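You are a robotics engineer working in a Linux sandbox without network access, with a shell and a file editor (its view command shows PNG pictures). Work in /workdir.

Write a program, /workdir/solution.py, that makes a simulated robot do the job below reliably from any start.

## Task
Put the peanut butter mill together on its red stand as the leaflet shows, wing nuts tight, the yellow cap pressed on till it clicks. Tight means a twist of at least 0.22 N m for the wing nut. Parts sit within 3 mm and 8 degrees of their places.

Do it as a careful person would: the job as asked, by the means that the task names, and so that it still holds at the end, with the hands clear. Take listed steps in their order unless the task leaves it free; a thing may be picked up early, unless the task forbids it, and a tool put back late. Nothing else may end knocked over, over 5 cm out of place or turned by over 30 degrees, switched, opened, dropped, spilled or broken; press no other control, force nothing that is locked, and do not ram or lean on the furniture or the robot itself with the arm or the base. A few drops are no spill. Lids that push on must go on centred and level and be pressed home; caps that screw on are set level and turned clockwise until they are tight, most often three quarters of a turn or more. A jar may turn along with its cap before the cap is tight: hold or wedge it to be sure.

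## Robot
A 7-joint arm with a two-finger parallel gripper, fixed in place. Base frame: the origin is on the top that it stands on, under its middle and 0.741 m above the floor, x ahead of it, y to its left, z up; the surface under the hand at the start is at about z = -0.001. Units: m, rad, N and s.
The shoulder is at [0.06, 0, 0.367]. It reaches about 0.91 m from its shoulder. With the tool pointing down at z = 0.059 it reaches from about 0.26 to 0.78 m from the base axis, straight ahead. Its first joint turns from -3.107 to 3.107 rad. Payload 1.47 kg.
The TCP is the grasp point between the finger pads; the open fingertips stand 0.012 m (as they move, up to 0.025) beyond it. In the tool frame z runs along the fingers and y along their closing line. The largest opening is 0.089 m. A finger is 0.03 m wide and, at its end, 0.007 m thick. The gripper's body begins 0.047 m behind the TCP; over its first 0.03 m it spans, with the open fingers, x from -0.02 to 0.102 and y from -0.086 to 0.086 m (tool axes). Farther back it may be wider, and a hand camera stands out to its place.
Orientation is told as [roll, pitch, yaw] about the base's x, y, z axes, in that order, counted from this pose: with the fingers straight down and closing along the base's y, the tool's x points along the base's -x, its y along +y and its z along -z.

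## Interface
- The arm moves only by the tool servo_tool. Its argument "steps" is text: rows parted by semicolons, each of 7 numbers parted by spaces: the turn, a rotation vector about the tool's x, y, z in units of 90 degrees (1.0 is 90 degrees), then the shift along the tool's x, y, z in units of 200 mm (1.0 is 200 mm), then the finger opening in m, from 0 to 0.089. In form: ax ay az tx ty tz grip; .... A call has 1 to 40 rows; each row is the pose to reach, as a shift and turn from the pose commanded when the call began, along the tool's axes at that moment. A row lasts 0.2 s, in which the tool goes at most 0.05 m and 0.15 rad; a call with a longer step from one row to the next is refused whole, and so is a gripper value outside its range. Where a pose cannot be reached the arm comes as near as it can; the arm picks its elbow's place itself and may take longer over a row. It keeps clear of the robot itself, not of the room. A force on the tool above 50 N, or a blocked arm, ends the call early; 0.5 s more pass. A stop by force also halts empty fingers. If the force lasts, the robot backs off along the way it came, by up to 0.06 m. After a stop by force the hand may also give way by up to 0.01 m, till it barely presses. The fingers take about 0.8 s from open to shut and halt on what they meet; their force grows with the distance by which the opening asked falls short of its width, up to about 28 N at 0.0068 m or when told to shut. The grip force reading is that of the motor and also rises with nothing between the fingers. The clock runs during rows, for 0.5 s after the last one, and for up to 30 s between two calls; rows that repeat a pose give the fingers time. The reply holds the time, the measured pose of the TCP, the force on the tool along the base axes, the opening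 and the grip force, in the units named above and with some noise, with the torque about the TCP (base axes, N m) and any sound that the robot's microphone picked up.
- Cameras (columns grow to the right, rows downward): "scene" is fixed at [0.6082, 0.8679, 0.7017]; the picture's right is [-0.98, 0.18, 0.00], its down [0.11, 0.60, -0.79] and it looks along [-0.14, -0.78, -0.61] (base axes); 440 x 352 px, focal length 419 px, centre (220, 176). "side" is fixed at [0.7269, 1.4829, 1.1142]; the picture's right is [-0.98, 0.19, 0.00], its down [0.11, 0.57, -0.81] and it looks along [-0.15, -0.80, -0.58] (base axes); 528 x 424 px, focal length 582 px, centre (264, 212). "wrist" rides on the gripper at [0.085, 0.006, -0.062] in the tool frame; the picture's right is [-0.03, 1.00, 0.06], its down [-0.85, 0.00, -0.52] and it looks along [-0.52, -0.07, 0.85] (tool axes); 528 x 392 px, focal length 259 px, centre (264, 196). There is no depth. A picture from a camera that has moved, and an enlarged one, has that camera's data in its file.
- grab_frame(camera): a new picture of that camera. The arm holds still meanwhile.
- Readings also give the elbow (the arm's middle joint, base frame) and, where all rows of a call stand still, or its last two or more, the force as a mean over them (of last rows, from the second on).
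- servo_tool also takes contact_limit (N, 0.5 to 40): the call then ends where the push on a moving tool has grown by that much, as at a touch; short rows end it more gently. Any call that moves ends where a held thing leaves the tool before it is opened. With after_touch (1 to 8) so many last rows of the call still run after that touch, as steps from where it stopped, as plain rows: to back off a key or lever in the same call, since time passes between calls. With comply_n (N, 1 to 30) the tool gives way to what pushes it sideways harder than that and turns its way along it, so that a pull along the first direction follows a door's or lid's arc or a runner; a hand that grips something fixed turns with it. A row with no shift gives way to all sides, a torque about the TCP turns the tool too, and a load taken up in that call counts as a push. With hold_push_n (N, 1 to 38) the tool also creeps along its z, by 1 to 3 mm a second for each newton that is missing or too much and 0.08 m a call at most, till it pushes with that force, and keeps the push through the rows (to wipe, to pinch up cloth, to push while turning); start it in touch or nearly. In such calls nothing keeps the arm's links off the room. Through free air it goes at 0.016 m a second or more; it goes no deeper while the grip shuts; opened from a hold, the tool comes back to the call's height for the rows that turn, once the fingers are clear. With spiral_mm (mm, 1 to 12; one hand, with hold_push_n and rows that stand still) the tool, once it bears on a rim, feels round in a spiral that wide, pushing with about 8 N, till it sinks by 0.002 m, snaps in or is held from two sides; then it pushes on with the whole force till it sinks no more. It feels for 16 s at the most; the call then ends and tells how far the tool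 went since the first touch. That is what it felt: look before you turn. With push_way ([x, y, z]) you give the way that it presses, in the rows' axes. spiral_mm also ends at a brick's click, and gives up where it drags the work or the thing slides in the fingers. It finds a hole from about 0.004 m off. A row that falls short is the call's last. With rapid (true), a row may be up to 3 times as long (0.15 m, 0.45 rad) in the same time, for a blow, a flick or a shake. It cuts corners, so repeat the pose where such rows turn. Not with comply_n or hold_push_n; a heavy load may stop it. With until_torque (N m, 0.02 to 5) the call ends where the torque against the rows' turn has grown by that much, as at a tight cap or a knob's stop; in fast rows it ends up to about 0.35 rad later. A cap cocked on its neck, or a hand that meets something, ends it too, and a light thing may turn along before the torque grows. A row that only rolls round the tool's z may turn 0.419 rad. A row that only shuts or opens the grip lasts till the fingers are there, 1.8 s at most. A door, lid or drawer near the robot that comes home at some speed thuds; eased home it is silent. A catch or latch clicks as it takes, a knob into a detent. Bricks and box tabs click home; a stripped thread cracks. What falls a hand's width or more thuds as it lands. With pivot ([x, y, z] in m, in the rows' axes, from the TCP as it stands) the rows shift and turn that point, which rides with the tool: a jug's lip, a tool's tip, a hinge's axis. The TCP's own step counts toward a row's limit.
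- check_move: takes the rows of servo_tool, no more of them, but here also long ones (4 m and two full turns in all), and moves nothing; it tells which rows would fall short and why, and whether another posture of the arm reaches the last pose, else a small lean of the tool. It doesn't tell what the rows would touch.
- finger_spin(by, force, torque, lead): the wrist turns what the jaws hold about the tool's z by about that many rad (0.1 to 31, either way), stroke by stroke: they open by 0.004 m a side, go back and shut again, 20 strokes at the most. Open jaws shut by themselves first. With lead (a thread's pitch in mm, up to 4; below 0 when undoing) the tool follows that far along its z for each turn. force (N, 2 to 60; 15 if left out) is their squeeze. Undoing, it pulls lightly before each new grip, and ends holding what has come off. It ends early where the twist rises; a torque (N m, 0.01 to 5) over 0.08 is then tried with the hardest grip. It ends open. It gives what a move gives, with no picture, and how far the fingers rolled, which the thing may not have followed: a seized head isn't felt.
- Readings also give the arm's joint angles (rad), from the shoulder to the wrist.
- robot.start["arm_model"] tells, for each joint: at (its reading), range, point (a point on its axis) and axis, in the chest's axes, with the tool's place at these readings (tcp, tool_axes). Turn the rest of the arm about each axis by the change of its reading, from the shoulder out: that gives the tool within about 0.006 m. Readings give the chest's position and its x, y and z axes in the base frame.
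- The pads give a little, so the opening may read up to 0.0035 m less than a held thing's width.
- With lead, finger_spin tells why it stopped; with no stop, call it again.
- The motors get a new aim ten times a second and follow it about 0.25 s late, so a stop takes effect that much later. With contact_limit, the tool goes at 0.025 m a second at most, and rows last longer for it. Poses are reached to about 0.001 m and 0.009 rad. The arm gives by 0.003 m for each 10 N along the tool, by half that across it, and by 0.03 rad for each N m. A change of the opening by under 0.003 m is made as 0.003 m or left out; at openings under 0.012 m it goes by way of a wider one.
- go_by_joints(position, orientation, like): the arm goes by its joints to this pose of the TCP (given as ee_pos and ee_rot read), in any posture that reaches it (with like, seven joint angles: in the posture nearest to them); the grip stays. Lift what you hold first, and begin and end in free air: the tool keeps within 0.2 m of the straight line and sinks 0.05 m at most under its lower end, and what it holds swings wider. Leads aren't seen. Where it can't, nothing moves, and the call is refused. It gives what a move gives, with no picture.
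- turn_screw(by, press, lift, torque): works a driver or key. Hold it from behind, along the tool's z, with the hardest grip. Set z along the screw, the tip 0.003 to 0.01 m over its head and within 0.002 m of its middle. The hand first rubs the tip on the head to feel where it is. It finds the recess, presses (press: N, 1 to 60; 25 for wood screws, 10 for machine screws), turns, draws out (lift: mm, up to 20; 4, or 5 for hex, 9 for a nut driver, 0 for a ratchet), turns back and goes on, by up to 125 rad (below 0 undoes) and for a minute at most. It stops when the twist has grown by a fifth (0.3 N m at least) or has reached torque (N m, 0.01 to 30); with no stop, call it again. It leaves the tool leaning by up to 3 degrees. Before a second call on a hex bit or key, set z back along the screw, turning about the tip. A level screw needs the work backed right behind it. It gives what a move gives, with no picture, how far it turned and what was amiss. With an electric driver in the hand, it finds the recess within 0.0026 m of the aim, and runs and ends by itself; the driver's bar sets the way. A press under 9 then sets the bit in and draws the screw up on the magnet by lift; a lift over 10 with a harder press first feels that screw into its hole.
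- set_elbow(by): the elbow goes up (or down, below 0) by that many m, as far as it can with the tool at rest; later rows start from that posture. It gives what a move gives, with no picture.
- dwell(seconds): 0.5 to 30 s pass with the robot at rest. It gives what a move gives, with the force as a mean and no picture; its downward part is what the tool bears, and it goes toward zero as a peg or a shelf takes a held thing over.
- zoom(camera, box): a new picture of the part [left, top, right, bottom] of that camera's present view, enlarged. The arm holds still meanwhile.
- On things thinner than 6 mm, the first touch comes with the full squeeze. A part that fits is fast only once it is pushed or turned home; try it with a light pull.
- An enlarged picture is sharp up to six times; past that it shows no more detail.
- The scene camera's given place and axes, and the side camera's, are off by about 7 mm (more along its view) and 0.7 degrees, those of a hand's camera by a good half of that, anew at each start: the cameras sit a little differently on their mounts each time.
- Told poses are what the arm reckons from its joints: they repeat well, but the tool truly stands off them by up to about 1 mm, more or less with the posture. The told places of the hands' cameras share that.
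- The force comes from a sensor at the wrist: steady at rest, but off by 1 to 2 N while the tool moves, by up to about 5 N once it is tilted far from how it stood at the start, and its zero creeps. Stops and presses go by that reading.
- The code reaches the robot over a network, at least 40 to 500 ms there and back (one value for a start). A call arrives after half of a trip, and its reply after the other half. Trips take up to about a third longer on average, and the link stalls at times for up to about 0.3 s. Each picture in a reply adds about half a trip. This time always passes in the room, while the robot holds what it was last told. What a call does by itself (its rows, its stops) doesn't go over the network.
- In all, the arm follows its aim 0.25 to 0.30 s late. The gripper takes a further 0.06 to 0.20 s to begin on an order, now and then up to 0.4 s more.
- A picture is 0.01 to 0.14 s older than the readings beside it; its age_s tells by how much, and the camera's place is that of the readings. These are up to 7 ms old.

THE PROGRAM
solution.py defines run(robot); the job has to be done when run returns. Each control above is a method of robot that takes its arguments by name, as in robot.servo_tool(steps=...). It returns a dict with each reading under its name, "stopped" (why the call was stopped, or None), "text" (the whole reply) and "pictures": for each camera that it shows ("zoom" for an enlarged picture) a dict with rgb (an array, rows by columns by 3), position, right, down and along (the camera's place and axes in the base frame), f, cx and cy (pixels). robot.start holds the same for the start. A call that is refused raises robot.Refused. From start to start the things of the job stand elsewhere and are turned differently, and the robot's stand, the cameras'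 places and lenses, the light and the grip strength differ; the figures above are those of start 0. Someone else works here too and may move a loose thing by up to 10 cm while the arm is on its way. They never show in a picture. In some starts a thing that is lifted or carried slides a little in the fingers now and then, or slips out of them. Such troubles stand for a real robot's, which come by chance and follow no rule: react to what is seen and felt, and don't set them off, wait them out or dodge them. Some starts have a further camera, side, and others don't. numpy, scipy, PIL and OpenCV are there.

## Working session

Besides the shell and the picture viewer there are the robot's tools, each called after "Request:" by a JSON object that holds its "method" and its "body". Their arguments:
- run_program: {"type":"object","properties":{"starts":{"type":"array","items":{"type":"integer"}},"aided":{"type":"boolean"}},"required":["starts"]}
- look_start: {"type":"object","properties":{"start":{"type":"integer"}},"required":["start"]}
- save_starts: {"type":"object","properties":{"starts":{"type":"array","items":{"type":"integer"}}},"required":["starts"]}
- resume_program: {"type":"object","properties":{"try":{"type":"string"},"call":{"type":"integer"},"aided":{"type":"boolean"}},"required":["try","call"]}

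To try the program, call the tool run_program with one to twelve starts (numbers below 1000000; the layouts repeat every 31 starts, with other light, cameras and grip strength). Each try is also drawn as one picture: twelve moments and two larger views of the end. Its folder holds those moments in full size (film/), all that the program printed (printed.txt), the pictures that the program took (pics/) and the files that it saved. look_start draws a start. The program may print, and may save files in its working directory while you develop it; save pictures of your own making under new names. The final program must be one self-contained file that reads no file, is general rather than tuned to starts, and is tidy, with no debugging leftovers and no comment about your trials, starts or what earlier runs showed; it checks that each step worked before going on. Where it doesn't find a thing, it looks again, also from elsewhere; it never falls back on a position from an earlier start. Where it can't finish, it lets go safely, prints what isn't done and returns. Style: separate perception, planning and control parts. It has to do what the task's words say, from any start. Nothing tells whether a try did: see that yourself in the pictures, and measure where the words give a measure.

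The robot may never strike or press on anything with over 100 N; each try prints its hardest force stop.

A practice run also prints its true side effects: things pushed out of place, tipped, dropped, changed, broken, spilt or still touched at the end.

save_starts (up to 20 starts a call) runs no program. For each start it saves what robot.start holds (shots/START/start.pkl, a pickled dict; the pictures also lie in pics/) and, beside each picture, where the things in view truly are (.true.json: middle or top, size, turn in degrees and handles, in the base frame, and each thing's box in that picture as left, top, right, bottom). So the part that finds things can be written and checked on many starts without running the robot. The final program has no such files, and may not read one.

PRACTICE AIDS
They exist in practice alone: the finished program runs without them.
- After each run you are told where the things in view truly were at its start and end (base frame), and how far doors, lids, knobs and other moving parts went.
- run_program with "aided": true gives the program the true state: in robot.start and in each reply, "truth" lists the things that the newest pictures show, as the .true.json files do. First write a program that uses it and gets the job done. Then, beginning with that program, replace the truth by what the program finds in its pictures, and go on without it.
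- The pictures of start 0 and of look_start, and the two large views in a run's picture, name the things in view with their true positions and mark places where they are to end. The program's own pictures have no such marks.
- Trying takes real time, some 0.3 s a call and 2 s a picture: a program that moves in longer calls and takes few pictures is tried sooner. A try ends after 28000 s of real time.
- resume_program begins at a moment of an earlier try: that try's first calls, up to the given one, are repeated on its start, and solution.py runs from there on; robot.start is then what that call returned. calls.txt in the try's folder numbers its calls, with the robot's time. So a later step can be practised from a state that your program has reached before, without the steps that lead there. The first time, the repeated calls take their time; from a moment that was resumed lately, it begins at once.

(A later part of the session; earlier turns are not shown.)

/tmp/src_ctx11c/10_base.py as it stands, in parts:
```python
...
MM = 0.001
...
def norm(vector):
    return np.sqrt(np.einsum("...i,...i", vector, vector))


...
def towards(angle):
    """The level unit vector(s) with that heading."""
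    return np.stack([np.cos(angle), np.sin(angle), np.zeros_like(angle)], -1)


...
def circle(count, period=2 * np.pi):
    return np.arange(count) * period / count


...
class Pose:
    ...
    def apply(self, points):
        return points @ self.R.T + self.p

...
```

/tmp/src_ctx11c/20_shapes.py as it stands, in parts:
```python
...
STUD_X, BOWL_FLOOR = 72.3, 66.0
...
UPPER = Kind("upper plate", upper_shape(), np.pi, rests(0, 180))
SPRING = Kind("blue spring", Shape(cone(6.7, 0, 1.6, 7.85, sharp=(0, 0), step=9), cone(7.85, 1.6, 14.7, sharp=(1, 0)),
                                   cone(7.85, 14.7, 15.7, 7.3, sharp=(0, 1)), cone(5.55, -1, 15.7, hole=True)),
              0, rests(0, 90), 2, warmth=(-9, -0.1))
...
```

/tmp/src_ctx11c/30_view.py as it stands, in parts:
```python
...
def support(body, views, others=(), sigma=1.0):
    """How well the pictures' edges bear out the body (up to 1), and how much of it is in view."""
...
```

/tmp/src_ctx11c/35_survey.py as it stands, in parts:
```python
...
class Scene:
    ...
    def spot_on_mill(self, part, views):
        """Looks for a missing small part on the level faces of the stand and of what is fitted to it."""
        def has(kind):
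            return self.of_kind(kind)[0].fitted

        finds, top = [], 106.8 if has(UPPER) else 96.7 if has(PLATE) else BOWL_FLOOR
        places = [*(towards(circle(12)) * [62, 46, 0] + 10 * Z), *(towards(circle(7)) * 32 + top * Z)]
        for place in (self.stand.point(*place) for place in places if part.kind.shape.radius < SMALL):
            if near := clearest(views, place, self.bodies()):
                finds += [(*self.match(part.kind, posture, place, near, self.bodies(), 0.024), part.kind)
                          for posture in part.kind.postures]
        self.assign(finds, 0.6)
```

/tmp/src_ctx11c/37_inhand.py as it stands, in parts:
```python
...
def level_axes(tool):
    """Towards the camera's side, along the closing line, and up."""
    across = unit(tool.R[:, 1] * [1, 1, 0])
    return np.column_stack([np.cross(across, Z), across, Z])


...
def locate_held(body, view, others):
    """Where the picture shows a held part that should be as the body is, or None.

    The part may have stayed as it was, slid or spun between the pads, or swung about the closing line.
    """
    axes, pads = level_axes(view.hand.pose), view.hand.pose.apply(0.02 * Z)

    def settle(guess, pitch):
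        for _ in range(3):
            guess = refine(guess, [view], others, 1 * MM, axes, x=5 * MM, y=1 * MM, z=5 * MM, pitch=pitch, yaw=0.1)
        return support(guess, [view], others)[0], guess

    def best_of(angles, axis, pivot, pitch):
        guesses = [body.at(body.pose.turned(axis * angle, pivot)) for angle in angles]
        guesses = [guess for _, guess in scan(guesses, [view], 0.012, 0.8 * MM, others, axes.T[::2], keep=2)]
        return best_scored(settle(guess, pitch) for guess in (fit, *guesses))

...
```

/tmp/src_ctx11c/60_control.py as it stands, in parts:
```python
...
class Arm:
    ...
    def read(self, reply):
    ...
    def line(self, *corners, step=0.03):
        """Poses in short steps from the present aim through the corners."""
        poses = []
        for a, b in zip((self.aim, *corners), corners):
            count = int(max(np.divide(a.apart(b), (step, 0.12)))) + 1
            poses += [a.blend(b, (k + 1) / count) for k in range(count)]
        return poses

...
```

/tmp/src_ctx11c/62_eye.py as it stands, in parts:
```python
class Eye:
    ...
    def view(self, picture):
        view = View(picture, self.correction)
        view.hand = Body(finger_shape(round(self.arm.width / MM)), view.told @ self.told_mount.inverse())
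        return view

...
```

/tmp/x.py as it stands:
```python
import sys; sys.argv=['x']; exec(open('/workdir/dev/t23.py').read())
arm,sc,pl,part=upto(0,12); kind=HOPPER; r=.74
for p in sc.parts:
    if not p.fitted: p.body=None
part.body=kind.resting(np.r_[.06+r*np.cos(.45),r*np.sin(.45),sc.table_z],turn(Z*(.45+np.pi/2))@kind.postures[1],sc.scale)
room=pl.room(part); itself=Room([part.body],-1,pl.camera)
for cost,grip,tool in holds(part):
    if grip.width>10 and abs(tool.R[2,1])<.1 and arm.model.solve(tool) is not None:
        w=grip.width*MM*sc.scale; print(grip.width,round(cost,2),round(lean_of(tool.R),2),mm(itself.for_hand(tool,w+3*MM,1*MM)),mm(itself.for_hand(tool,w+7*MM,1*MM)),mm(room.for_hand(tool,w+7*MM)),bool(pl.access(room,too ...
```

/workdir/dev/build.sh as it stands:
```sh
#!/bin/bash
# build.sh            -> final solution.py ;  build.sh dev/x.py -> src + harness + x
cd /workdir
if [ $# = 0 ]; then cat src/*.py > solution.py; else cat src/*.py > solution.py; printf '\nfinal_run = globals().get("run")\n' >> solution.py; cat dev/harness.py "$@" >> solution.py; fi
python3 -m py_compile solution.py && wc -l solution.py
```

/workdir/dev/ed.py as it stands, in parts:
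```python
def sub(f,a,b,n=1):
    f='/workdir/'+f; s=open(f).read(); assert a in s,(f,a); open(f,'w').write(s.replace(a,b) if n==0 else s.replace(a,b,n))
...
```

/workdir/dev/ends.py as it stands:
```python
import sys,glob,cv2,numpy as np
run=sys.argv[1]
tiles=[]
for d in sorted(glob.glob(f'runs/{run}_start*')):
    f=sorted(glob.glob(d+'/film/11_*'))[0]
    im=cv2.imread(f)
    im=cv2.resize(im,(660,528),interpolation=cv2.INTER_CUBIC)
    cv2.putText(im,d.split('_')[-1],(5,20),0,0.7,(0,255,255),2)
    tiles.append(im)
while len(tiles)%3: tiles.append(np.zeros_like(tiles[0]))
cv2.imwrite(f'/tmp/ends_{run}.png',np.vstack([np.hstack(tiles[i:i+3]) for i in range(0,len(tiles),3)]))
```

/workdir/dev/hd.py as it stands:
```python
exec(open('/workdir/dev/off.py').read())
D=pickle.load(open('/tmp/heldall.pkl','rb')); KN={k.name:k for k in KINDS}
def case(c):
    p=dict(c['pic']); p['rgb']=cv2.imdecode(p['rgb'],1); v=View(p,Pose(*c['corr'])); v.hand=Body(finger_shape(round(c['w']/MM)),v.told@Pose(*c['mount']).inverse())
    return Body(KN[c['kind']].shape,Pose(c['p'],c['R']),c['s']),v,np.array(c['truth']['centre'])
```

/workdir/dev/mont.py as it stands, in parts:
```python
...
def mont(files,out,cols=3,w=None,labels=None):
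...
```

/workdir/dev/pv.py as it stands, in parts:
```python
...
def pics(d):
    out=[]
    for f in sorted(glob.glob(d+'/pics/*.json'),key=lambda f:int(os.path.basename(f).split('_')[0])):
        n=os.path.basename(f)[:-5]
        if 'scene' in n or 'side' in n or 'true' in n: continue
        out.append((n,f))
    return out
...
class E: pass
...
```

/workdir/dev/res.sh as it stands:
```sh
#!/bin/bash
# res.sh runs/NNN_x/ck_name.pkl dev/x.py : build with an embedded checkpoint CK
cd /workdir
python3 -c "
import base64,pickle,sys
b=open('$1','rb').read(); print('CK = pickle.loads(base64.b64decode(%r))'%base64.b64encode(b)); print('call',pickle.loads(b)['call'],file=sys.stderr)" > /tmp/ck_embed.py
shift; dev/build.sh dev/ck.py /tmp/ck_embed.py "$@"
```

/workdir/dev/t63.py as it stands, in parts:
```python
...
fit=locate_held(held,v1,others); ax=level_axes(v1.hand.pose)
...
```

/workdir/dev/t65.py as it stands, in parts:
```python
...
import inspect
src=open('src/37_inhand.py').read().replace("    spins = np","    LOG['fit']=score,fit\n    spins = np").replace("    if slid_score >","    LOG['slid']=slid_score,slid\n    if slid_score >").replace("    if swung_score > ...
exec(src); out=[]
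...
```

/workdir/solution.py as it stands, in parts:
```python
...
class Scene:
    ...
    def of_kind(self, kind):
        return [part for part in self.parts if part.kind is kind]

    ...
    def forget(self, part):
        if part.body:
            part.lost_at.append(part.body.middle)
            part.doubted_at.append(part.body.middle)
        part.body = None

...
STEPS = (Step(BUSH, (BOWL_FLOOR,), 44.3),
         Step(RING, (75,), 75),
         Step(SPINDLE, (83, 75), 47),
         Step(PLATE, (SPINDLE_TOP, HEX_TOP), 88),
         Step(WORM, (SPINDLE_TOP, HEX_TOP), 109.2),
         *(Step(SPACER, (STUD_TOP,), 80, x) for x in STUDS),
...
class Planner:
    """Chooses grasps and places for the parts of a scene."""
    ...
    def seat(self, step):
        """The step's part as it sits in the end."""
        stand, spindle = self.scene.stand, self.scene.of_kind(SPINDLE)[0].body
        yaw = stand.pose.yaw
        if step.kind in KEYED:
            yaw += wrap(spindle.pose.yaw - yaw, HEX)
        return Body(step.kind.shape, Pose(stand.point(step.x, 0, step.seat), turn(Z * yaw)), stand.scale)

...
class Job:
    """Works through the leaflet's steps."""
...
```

View /tmp/m466.png

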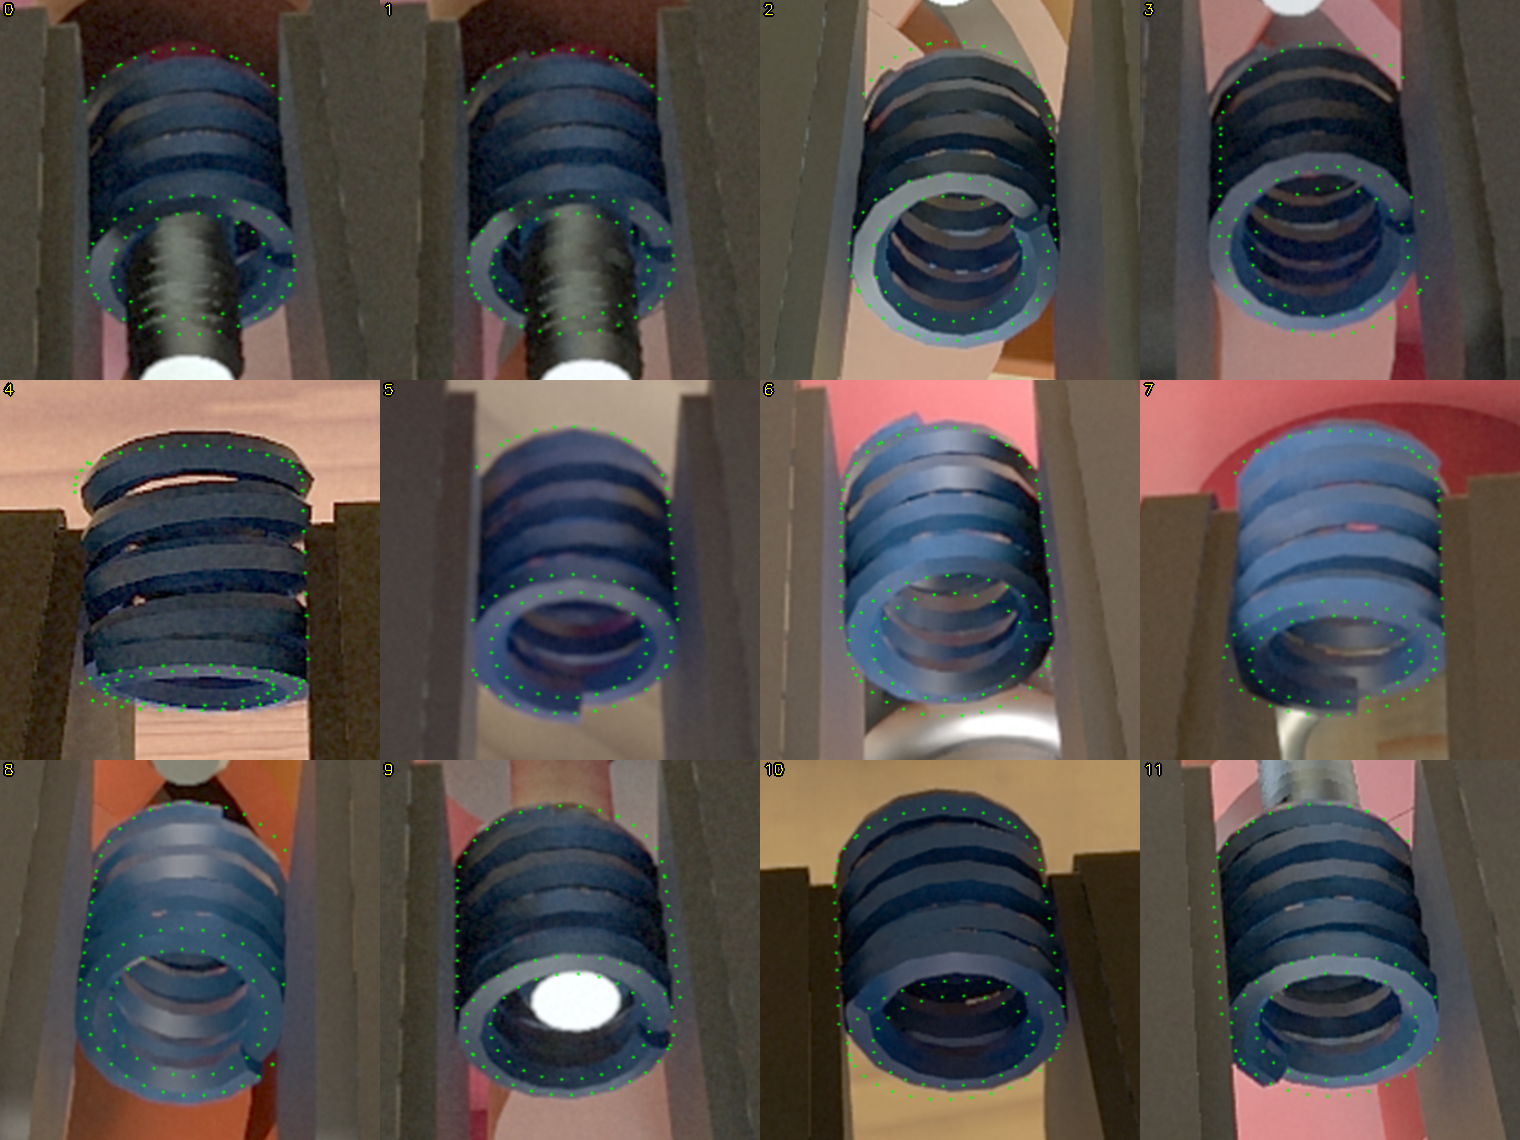

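```bash
cd /workdir && python - <<'EOF'
exec(open('dev/ed.py').read())
sub('src/37_inhand.py','''    The part may have stayed as it was, slid or spun between the pads, or swung about the closing line.
    """
    axes, pads = level_axes(view.hand.pose), view.hand.pose.apply(0.02 * Z)
''','''    The part may have stayed as it was, slid or spun between the pads, or swung about the closing line.
    A spring's coils look much like its outline, so the farther it seems to have moved, the better it has to fit.
    """
    axes, pads = level_axes(view.hand.pose), view.hand.pose.apply(0.02 * Z)
    doubt = 0.04 / MM if body.shape is SPRING.shape else 0
''')
sub('src/37_inhand.py','''        return support(guess, [view], others)[0], guess

    def best_of(angles''','''        return support(guess, [view], others)[0] - doubt * norm(guess.middle - body.middle), guess

    def best_of(angles''')
sub('src/35_survey.py','''*(towards(circle(7)) * 32 + top * Z)]
''','''*(towards(circle(7)) * 32 + top * Z)]
        places += [side * STUD_X * X + top * Z for side in (-1, 1) if has(UPPER)]
''')
EOF
cat > dev/t67.py <<'EOF'
exec(open('/workdir/dev/hd.py').read())
np.set_printoptions(precision=1); E=[]
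for i,c in enumerate(D):
    if c['kind']!='blue spring': continue
    b,v,t=case(c); ax=level_axes(v.hand.pose); f=locate_held(b,v,[]) or b; e=[norm((t-x.middle)[:2])*1000 for x in (b,f)]; E.append(e)
    if e[1]>2.5 or norm(f.middle-b.middle)>2.5*MM or abs(np.degrees(f.pose.tilt)-c['truth']['tilt'])>6: print(i,np.array(e),(f.middle-b.middle)@ax*1000,round(np.degrees(f.pose.tilt)),c['truth']['tilt'])
print(np.percentile(E,[50,90,100],axis=0).T)
EOF
export OMP_NUM_THREADS=1 OPENBLAS_NUM_THREADS=1; (python dev/t67.py > /tmp/a.txt & python dev/t63.py | tail -n +8 | cut -c1-250; wait; cat /tmp/a.txt)
```

```text
applied [-11.4  -1.   59.5] [-0.5  0.6 -0. ]
v2 box 778.3 [312.7 208.2] v1 671.7 [320.1 101.2]
92 [3.  3.9] [0.9 0.  0. ] 0 0
93 [3.2 4. ] [0.8 0.1 0. ] 0 1
94 [2.8 3.8] [ 0.9 -0.   0. ] 0 1
110 [0.6 0.9] [-1.1 -0.3  2.6] 0 0
129 [3.8 3.7] [-0.2  0.   0. ] 0 0
130 [4.  4.5] [ 0.5 -0.1 -1.4] 0 0
134 [4.1 4.1] [0. 0. 0.] 0 0
135 [4.1 4.1] [ 0. -0.  0.] 1 1
136 [3.9 3.5] [ 0.4 -0.1  0. ] 1 0
137 [3.8 3.8] [0. 0. 0.] 0 0
163 [1.6 2.5] [-0.9 -0.1  0. ] 0 0
164 [2.1 1.1] [-3.1  0.   0.7] 0 0
165 [2.2 1.2] [-3.3 -0.2  1. ] 0 1
166 [5.2 5.7] [0.5 0.2 0. ] 0 1
167 [4.9 5.1] [0.2 0.1 0. ] 0 3
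168 [5.1 5.8] [ 0.6 -0.1  0. ] 0 5
169 [5.6 6. ] [0.4 0.3 0. ] 0 5
247 [2.9 2.6] [ 0.3 -0.1  0. ] 0 0
443 [1.7 1. ] [-0.6 -0.2  2.1] 10 0
564 [0.5 0.7] [1. 0. 0.] 0 180
[[1.  2.6 5.6]
 [1.  2.5 6. ]]
```

```bash
cd /workdir && cat > /tmp/fixaim3.py <<'EOF'
_restore = restore
def restore(robot, c):
    c['call'] = 242
    scene, arm, eye = _restore(robot, c); arm.aim = arm.tool; arm.opening = arm.width
    p = scene.of_kind(SPRING)[1]; p.body = Planner(arm.model, scene, eye.mount).seat(STEPS[9]); scene.forget(p)
    return scene, arm, eye
_do = Job.do
Job.do = lambda s, step: _do(s, step) if STEPS.index(step) < 10 else None
ATTEMPTS = 3
EOF
awk 'length>120' src/*.py; dev/res.sh /tmp/ck466.pkl /tmp/fixaim3.py dev/e13.py; wc -l solution.py
```

```text
2703 solution.py
2703 solution.pycall 223
```

Request:
{"method": "resume_program", "body": {"try": "053_start466", "call": 242, "aided": true}}

```text
start 466: the program ran to its end; ended at 485 s after 57 calls; force stops 0; side effects: none; picture: runs/055_start466/film.png
truly, at the start (base frame, m): brass bush middle [0.391, 0.318, 0.009], turned -28.0 degrees; white thrust ring middle [0.443, 0.001, -0.002], turned -167.0 degrees; mill spindle middle [0.554, 0.267, 0.076], turned 148.0 degrees; toothed grinding plate middle [0.719, 0.381, 0.005], turned -5.0 degrees; feed worm middle [0.389, -0.076, 0.026], turned 20.0 degrees; red upper plate middle [0.225, -0.032, 0.007], turned -128.0 degrees; black spacer middle [0.259, -0.144, 0.003], turned -102.0 degrees; blue spring middle [0.149, 0.198, 0.002], turned 48.0 degrees; black spacer middle [0.468, 0.472, 0.003], turned 52.0 degrees; blue spring middle [0.225, 0.188, 0.002], turned 148.0 degrees; steel hopper middle [0.755, 0.239, 0.023],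 turned 41.0 degrees; mill crank middle [0.297, -0.23, 0.023], turned 128.0 degrees; wing nut middle [0.508, 0.416, 0.003], turned 115.0 degrees; wing nut middle [0.311, 0.208, 0.003], turned -132.0 degrees; yellow end cap middle [0.461, 0.246, 0.002], turned 130.0 degrees; leaflet middle [0.617, -0.134, 0.12], turned -145.0 degrees
truly, at the end (base frame, m): brass bush middle [0.376, 0.127, 0.051], turned -50.0 degrees; white thrust ring middle [0.376, 0.127, 0.07], turned -113.0 degrees; mill spindle middle [0.376, 0.127, 0.116], turned 159.0 degrees; toothed grinding plate middle [0.377, 0.127, 0.088], turned -21.0 degrees; feed worm middle [0.376, 0.126, 0.13], turned 39.0 degrees; red upper plate middle [0.376, 0.127, 0.101], turned -142.0 degrees; black spacer middle [0.321, 0.084, 0.08], turned 174.0 degrees; blue spring middle [0.429, 0.168, 0.105], turned 177.0 degrees; black spacer middle [0.43, 0.169, 0.08], turned 31.0 degrees; blue spring middle [0.322, 0.084, 0.105], turned 128.0 degrees; steel hopper middle [0.755, 0.239, 0.023], turned 41.0 degrees; mill crank middle [0.297, -0.23, 0.023], turned 128.0 degrees; wing nut middle [0.508, 0.416, 0.003], turned 115.0 degrees; wing nut middle [0.311, 0.208, 0.003], turned -132.0 degrees; yellow end cap middle [0.461, 0.246, 0.002], turned 130.0 degrees; spindle block middle [0.554, 0.267, 0.014], turned -121.0 degrees
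[299] The mill is put together.
[299] calls 299 real 57 cpu 10 sim 484.5
```

```bash
cd /workdir && dev/build.sh && md5sum solution.py && rm -rf /tmp/src_ctx12a && cp -r src /tmp/src_ctx12a && python -m pyflakes solution.py 2>&1 | head; tail -9 solution.py; python dev/ends.py 053; df -h /workdir | tail -1
```

```text
2546 solution.py
11810b1970704ec6b4886a5a0ff07107  solution.py
python3.13: No module named pyflakes


def run(robot):
    job, left = Job(robot), list(STEPS)
    if job.persist(job.prepare):
        while left and job.persist(job.do, left[0]):
            left.pop(0)
        job.persist(job.withdraw)
    print("Not done: " + ", ".join(step.kind.name for step in left) if left else "The mill is put together.")
/dev/vda        252G   13G   69G  16% /
```

View /tmp/ends_053.png

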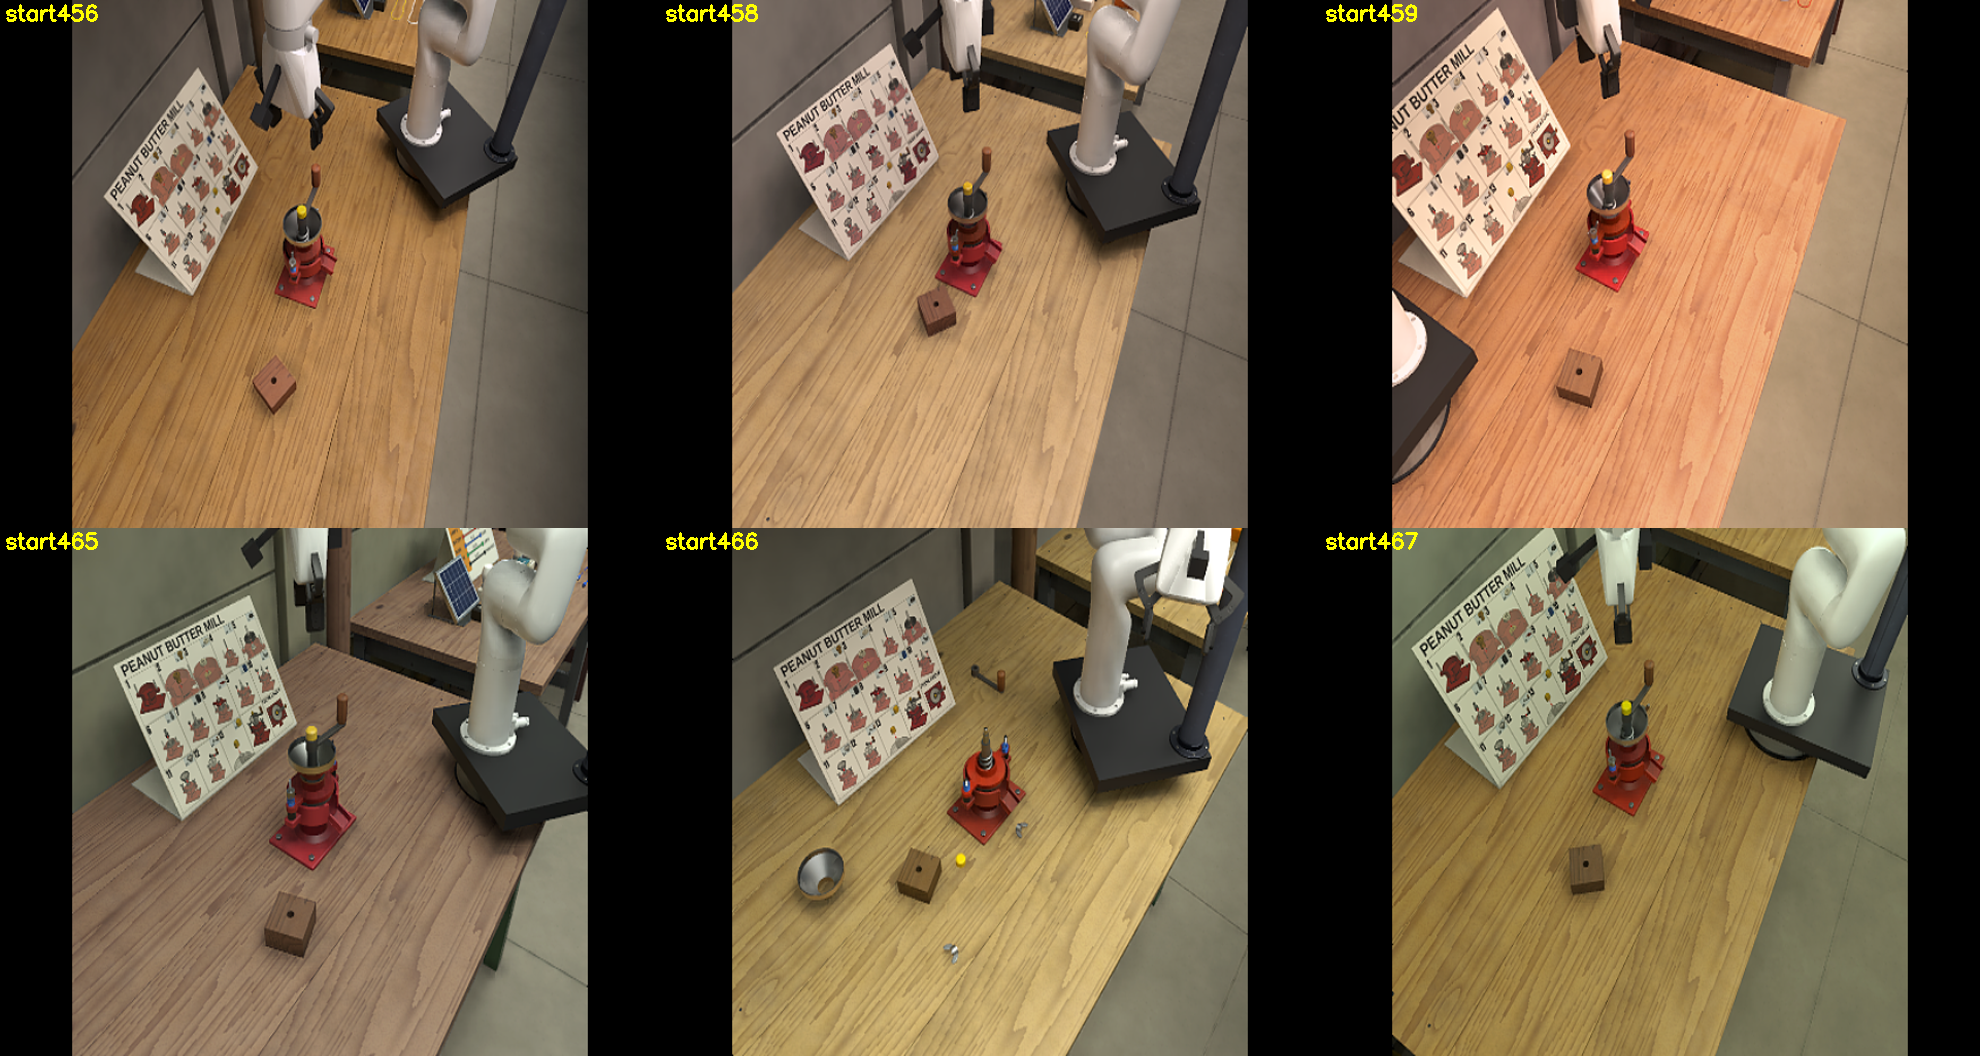

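```bash
cd /workdir && cat runs/053_start467/printed.txt; python - <<'EOF'
exec(open('/workdir/dev/pv.py').read())
P=pics('runs/053_start467'); names=[n for n,f in P]
idx=[i for i,n in enumerate(names) if 'wrist' in n and not any('wrist' in m for m in names[max(0,i-8):i])]
print([(i,names[i]) for i in idx],len(names))
i=idx[-1]; ims=[cv2.imread(f[:-4]+'png') for n,f in P[i-5:i]+P[i+18:i+19]+P[i+22:i+23]+P[i+26:i+31]]
mont(ims,'/tmp/m467.png',4,400)
EOF
```

```text
Setback: the upper plate is not between the fingers.
Setback: the upper plate is not where it was.
Setback: the wing nut is not seen in its seat.
The mill is put together.
[(0, '000_wrist'), (72, '222_wrist'), (117, '440_wrist')] 158
```

View /tmp/m467.png

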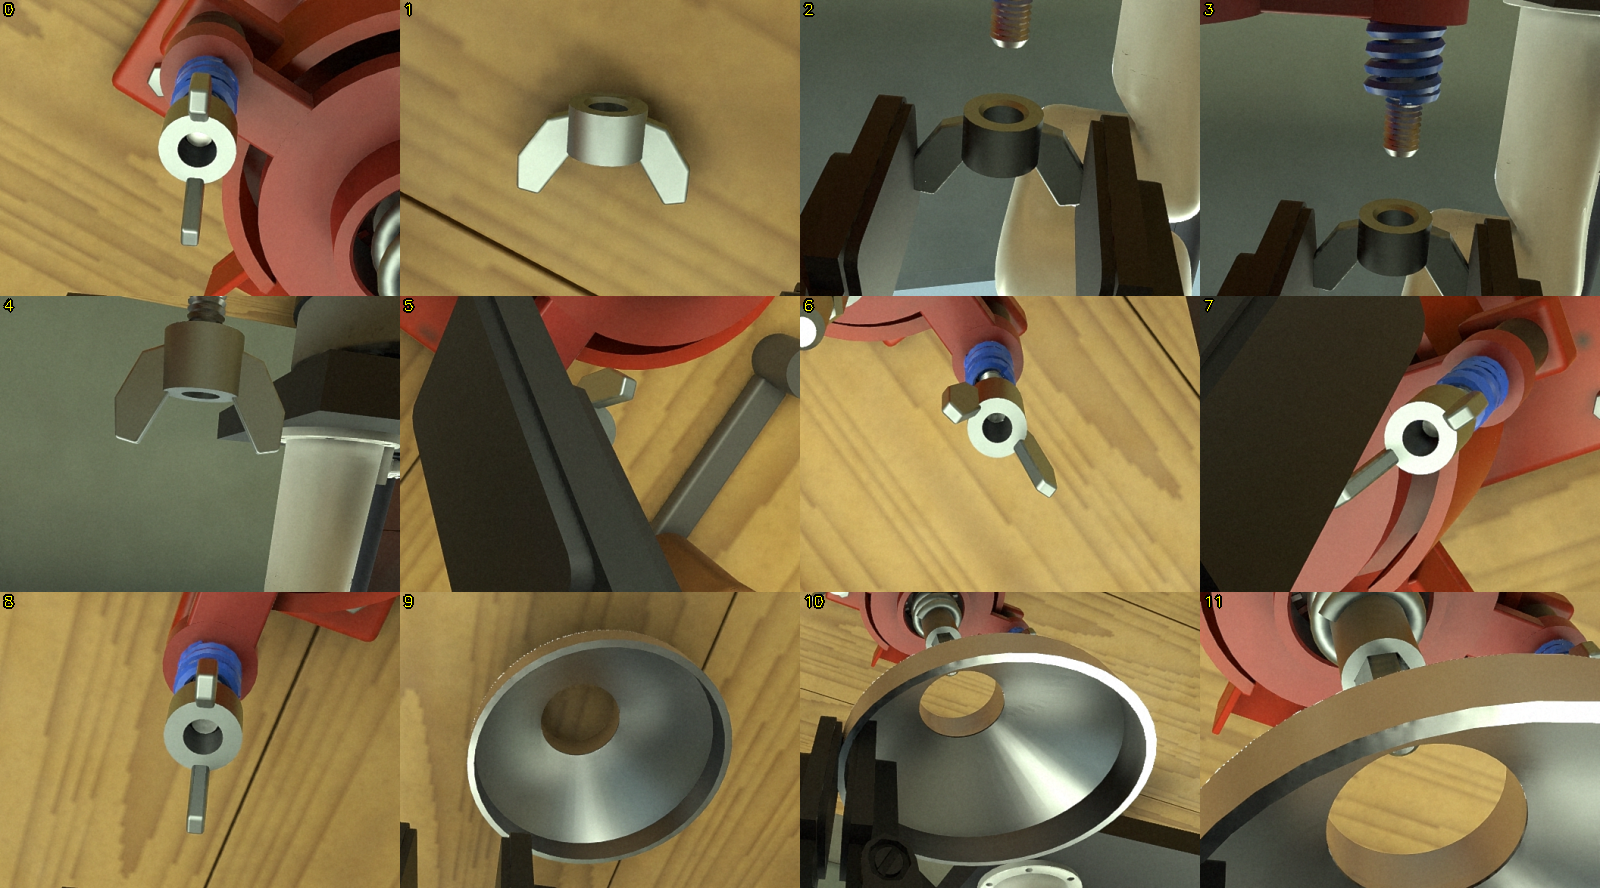

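Request:
{"method": "run_program", "body": {"starts": [468,469,470,471,472,473]}}

```text
start 468: the program ran to its end; ended at 1245 s after 521 calls; force stops 0; side effects: none; picture: runs/056_start468/film.png
truly, at the start (base frame, m): brass bush middle [0.718, 0.297, 0.013], turned -12.0 degrees; white thrust ring middle [0.58, 0.267, 0.002], turned 76.0 degrees; mill spindle middle [0.619, 0.128, 0.081], turned -174.0 degrees; toothed grinding plate middle [0.426, 0.202, 0.008], turned 102.0 degrees; feed worm middle [0.455, -0.037, 0.03], turned 158.0 degrees; red upper plate middle [0.31, -0.044, 0.011], turned -61.0 degrees; black spacer middle [0.373, 0.148, 0.007], turned 153.0 degrees; blue spring middle [0.777, 0.199, 0.006], turned 166.0 degrees; black spacer middle [0.136, -0.153, 0.007], turned 31.0 degrees; steel hopper middle [0.769, 0.074, 0.027], turned 62.0 degrees; mill crank middle [0.552, -0.09, 0.027], turned -129.0 degrees; wing nut middle [0.656, 0.024, 0.006], turned -160.0 degrees; wing nut middle [0.202, 0.162, 0.006], turned -173.0 degrees; yellow end cap middle [0.221, -0.131, 0.006], turned 150.0 degrees; spindle block middle [0.619, 0.128, 0.018], turned -150.0 degrees; leaflet middle [0.615, -0.221, 0.134], turned -139.0 degrees
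truly, at the end (base frame, m): brass bush middle [0.42, 0.048, 0.056], turned -142.0 degrees; white thrust ring middle [0.42, 0.048, 0.075], turned -16.0 degrees; mill spindle middle [0.419, 0.048, 0.122], turned 162.0 degrees; toothed grinding plate middle [0.42, 0.048, 0.094], turned 102.0 degrees; feed worm middle [0.419, 0.048, 0.137], turned -138.0 degrees; red upper plate middle [0.419, 0.048, 0.107], turned 43.0 degrees; black spacer middle [0.368, 0.0, 0.086], turned -45.0 degrees; blue spring middle [0.472, 0.096, 0.111], turned 124.0 degrees; black spacer middle [0.472, 0.096, 0.086], turned 68.0 degrees; steel hopper middle [0.419, 0.048, 0.138], turned 30.0 degrees; mill crank middle [0.38, 0.013, 0.196], turned -138.0 degrees; wing nut middle [0.368, 0.0, 0.13], turned 159.0 degrees; wing nut middle [0.472, 0.095, 0.13], turned 64.0 degrees; yellow end cap middle [0.419, 0.048, 0.199], turned -47.0 degrees; spindle block middle [0.619, 0.128, 0.018], turned -150.0 degrees
Setback: the crank slipped out of the fingers.
The mill is put together.

start 469: the program ran to its end; ended at 1169 s after 571 calls; force stops 0; side effects: none; picture: runs/056_start469/film.png
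truly, at the start (base frame, m): brass bush middle [0.457, 0.33, 0.013], turned -54.0 degrees; white thrust ring middle [0.682, 0.329, 0.002], turned -160.0 degrees; mill spindle middle [0.605, 0.438, 0.079], turned 120.0 degrees; toothed grinding plate middle [0.749, 0.201, 0.008], turned 65.0 degrees; feed worm middle [0.809, 0.355, 0.029], turned -88.0 degrees; red upper plate middle [0.279, 0.071, 0.01], turned 55.0 degrees; black spacer middle [0.421, 0.064, 0.006], turned -150.0 degrees; blue spring middle [0.547, 0.577, 0.005], turned -63.0 degrees; black spacer middle [0.397, 0.377, 0.006], turned 161.0 degrees; blue spring middle [0.363, 0.249, 0.005], turned 133.0 degrees; steel hopper middle [0.572, 0.03, 0.026], turned 109.0 degrees; mill crank middle [0.178, -0.053, 0.027], turned 55.0 degrees; wing nut middle [0.419, 0.108, 0.006], turned 110.0 degrees; wing nut middle [0.344, 0.168, 0.006], turned -58.0 degrees; yellow end cap middle [0.315, -0.012, 0.005], turned 114.0 degrees
truly, at the end (base frame, m): brass bush middle [0.5, 0.185, 0.055], turned -74.0 degrees; white thrust ring middle [0.5, 0.185, 0.074], turned 178.0 degrees; mill spindle middle [0.5, 0.185, 0.12], turned 98.0 degrees; toothed grinding plate middle [0.5, 0.185, 0.092], turned -22.0 degrees; feed worm middle [0.5, 0.185, 0.134], turned -142.0 degrees; red upper plate middle [0.5, 0.185, 0.105], turned -141.0 degrees; black spacer middle [0.446, 0.14, 0.084], turned 115.0 degrees; blue spring middle [0.553, 0.229, 0.109], turned -177.0 degrees; black spacer middle [0.554, 0.228, 0.084], turned 140.0 degrees; blue spring middle [0.446, 0.141, 0.109], turned -59.0 degrees; steel hopper middle [0.5, 0.185, 0.135], turned 178.0 degrees; mill crank middle [0.46, 0.153, 0.192], turned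 -142.0 degrees; wing nut middle [0.446, 0.141, 0.127], turned -83.0 degrees; wing nut middle [0.553, 0.228, 0.127], turned -22.0 degrees; yellow end cap middle [0.5, 0.185, 0.195], turned 138.0 degrees
Setback: the wing nut is not seen in its seat.
The mill is put together.

start 470: the program ran to its end; ended at 886 s after 512 calls; force stops 0; side effects: none; picture: runs/056_start470/film.png
truly, at the start (base frame, m): brass bush middle [0.533, -0.084, 0.012], turned -3.0 degrees; white thrust ring middle [0.588, 0.061, 0.001], turned -162.0 degrees; mill spindle middle [0.612, 0.195, 0.077], turned 60.0 degrees; toothed grinding plate middle [0.819, 0.201, 0.007], turned 147.0 degrees; feed worm middle [0.36, -0.094, 0.028], turned -177.0 degrees; red upper plate middle [0.232, -0.056, 0.009], turned 57.0 degrees; black spacer middle [0.398, -0.246, 0.006], turned -142.0 degrees; blue spring middle [0.354, -0.035, 0.005], turned 105.0 degrees; black spacer middle [0.304, 0.179, 0.006], turned 120.0 degrees; blue spring middle [0.331, 0.1, 0.005], turned 160.0 degrees; steel hopper middle [0.68, 0.344, 0.025], turned 103.0 degrees; mill crank middle [0.483, 0.03, 0.025], turned 42.0 degrees; wing nut middle [0.485, 0.234, 0.005], turned 108.0 degrees; wing nut middle [0.251, 0.217, 0.005], turned -148.0 degrees; yellow end cap middle [0.453, 0.193, 0.005], turned -62.0 degrees
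truly, at the end (base frame, m): brass bush middle [0.413, 0.067, 0.053], turned 29.0 degrees; white thrust ring middle [0.413, 0.067, 0.072], turned -145.0 degrees; mill spindle middle [0.413, 0.067, 0.117], turned 46.0 degrees; toothed grinding plate middle [0.413, 0.068, 0.09], turned 166.0 degrees; feed worm middle [0.414, 0.067, 0.131], turned -133.0 degrees; red upper plate middle [0.413, 0.067, 0.102], turned 46.0 degrees; black spacer middle [0.46, 0.117, 0.082], turned -152.0 degrees; blue spring middle [0.367, 0.018, 0.106], turned 2.0 degrees; black spacer middle [0.366, 0.018, 0.082], turned 167.0 degrees; blue spring middle [0.46, 0.117, 0.106], turned -4.0 degrees; steel hopper middle [0.413, 0.067, 0.132], turned 89.0 degrees; mill crank middle [0.379, 0.031, 0.188], turned -134.0 degrees; wing nut middle [0.366, 0.017, 0.124], turned 8.0 degrees; wing nut middle [0.459, 0.117, 0.124], turned 161.0 degrees; yellow end cap middle [0.413, 0.067, 0.191], turned -105.0 degrees; spindle block middle [0.612, 0.195, 0.017], turned -127.0 degrees
Setback: the black spacer is not between the fingers.
Setback: the black spacer is not where it was.
The mill is put together.

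start 471: the program ran to its end; ended at 987 s after 508 calls; force stops 0; side effects: none; picture: runs/056_start471/film.png
truly, at the start (base frame, m): brass bush middle [0.504, -0.074, 0.008], turned -170.0 degrees; white thrust ring middle [0.413, 0.101, -0.003], turned 59.0 degrees; mill spindle middle [0.639, 0.166, 0.077], turned 77.0 degrees; toothed grinding plate middle [0.689, 0.341, 0.003], turned 122.0 degrees; feed worm middle [0.595, -0.054, 0.025], turned -38.0 degrees; red upper plate middle [0.276, -0.138, 0.005], turned -159.0 degrees; black spacer middle [0.249, -0.003, 0.002], turned 159.0 degrees; blue spring middle [0.247, 0.12, 0.001], turned 108.0 degrees; black spacer middle [0.48, 0.165, 0.002], turned -100.0 degrees; blue spring middle [0.353, 0.204, 0.001], turned -45.0 degrees; steel hopper middle [0.821, 0.216, 0.022], turned 81.0 degrees; mill crank middle [0.434, -0.196, 0.023], turned -63.0 degrees; wing nut middle [0.337, 0.119, 0.001], turned 165.0 degrees; wing nut middle [0.529, 0.198, 0.001], turned -51.0 degrees; yellow end cap middle [0.302, -0.037, 0.001], turned -89.0 degrees
truly, at the end (base frame, m): brass bush middle [0.445, 0.006, 0.052], turned -143.0 degrees; white thrust ring middle [0.445, 0.007, 0.071], turned -20.0 degrees; mill spindle middle [0.445, 0.006, 0.119], turned 101.0 degrees; toothed grinding plate middle [0.445, 0.006, 0.091], turned 101.0 degrees; feed worm middle [0.445, 0.007, 0.134], turned -19.0 degrees; red upper plate middle [0.445, 0.007, 0.103], turned 41.0 degrees; black spacer middle [0.499, 0.053, 0.082], turned 124.0 degrees; black spacer middle [0.39, -0.041, 0.082], turned 121.0 degrees; blue spring middle [0.39, -0.041, 0.108], turned -49.0 degrees; steel hopper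 middle [0.445, 0.006, 0.135], turned 21.0 degrees; mill crank middle [0.405, -0.028, 0.194], turned -139.0 degrees; wing nut middle [0.499, 0.053, 0.127], turned 112.0 degrees; wing nut middle [0.39, -0.041, 0.127], turned -59.0 degrees; yellow end cap middle [0.445, 0.006, 0.197], turned -48.0 degrees
Setback: the toothed plate slipped out of the fingers.
The mill is put together.

start 472: the program ran to its end; ended at 868 s after 445 calls; force stops 0; side effects: none; picture: runs/056_start472/film.png
truly, at the start (base frame, m): brass bush middle [0.335, 0.023, 0.01], turned -143.0 degrees; white thrust ring middle [0.689, -0.046, -0.001], turned 52.0 degrees; mill spindle middle [0.654, -0.174, 0.078], turned 20.0 degrees; toothed grinding plate middle [0.329, -0.36, 0.006], turned 161.0 degrees; feed worm middle [0.579, -0.04, 0.027], turned 142.0 degrees; red upper plate middle [0.168, -0.226, 0.008], turned -176.0 degrees; black spacer middle [0.422, -0.083, 0.004], turned 69.0 degrees; blue spring middle [0.634, -0.258, 0.003], turned 175.0 degrees; black spacer middle [0.514, -0.149, 0.004], turned -70.0 degrees; blue spring middle [0.289, -0.118, 0.003], turned 131.0 degrees; steel hopper middle [0.766, -0.276, 0.024], turned -57.0 degrees; mill crank middle [0.517, -0.306, 0.024], turned 36.0 degrees; wing nut middle [0.096, -0.316, 0.004], turned 63.0 degrees; wing nut middle [0.168, -0.414, 0.004], turned 40.0 degrees; yellow end cap middle [-0.014, -0.229, 0.003], turned 30.0 degrees; leaflet middle [0.454, -0.574, 0.134], turned -176.0 degrees
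truly, at the end (base frame, m): brass bush middle [0.374, -0.225, 0.053], turned -175.0 degrees; white thrust ring middle [0.374, -0.225, 0.072], turned 20.0 degrees; mill spindle middle [0.374, -0.225, 0.119], turned -2.0 degrees; toothed grinding plate middle [0.375, -0.225, 0.091], turned 58.0 degrees; feed worm middle [0.375, -0.225, 0.133], turned 117.0 degrees; red upper plate middle [0.374, -0.225, 0.103], turned 178.0 degrees; black spacer middle [0.444, -0.228, 0.082], turned 66.0 degrees; blue spring middle [0.304, -0.222, 0.107], turned 153.0 degrees; black spacer middle [0.304, -0.222, 0.082], turned -43.0 degrees; steel hopper middle [0.374, -0.225, 0.134], turned -11.0 degrees; mill crank middle [0.323, -0.223, 0.192], turned 178.0 degrees; wing nut middle [0.444, -0.227, 0.126], turned -135.0 degrees; wing nut middle [0.304, -0.222, 0.126], turned 48.0 degrees; yellow end cap middle [0.374, -0.225, 0.194], turned 103.0 degrees
The mill is put together.

start 473: the program ran to its end; ended at 962 s after 508 calls; force stops 0; side effects: none; picture: runs/056_start473/film.png
truly, at the start (base frame, m): brass bush middle [0.311, 0.293, 0.012], turned 87.0 degrees; white thrust ring middle [0.167, 0.079, 0.0], turned -94.0 degrees; mill spindle middle [0.513, 0.346, 0.08], turned 79.0 degrees; toothed grinding plate middle [0.514, 0.181, 0.007], turned -150.0 degrees; feed worm middle [0.285, 0.201, 0.029], turned -153.0 degrees; red upper plate middle [0.221, -0.081, 0.009], turned -109.0 degrees; black spacer middle [0.448, -0.083, 0.005], turned -88.0 degrees; blue spring middle [0.434, -0.049, 0.004], turned 139.0 degrees; black spacer middle [0.403, 0.419, 0.005], turned 126.0 degrees; blue spring middle [0.443, -0.012, 0.004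], turned 139.0 degrees; steel hopper middle [0.779, 0.213, 0.025], turned 57.0 degrees; mill crank middle [0.556, 0.054, 0.026], turned 19.0 degrees; wing nut middle [0.619, 0.395, 0.005], turned 32.0 degrees; wing nut middle [0.496, -0.003, 0.005], turned -15.0 degrees; yellow end cap middle [0.355, -0.095, 0.004], turned 151.0 degrees
truly, at the end (base frame, m): brass bush middle [0.418, 0.085, 0.055], turned 62.0 degrees; white thrust ring middle [0.419, 0.085, 0.074], turned 62.0 degrees; mill spindle middle [0.418, 0.085, 0.121], turned 50.0 degrees; toothed grinding plate middle [0.418, 0.085, 0.093], turned -130.0 degrees; feed worm middle [0.418, 0.085, 0.135], turned 170.0 degrees; red upper plate middle [0.418, 0.085, 0.105], turned 49.0 degrees; black spacer middle [0.372, 0.032, 0.084], turned 178.0 degrees; blue spring middle [0.464, 0.138, 0.109], turned -156.0 degrees; black spacer middle [0.464, 0.139, 0.084], turned 115.0 degrees; blue spring middle [0.372, 0.031, 0.109], turned -171.0 degrees; steel hopper middle [0.419, 0.084, 0.136], turned 17.0 degrees; mill crank middle [0.384, 0.045, 0.194], turned -130.0 degrees; wing nut middle [0.464, 0.138, 0.128], turned -141.0 degrees; wing nut middle [0.372, 0.031, 0.128], turned 82.0 degrees; yellow end cap middle [0.417, 0.084, 0.197], turned -174.0 degrees
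Setback: the white ring is not between the fingers.
Setback: the white ring is not where it was.
The mill is put together.
```

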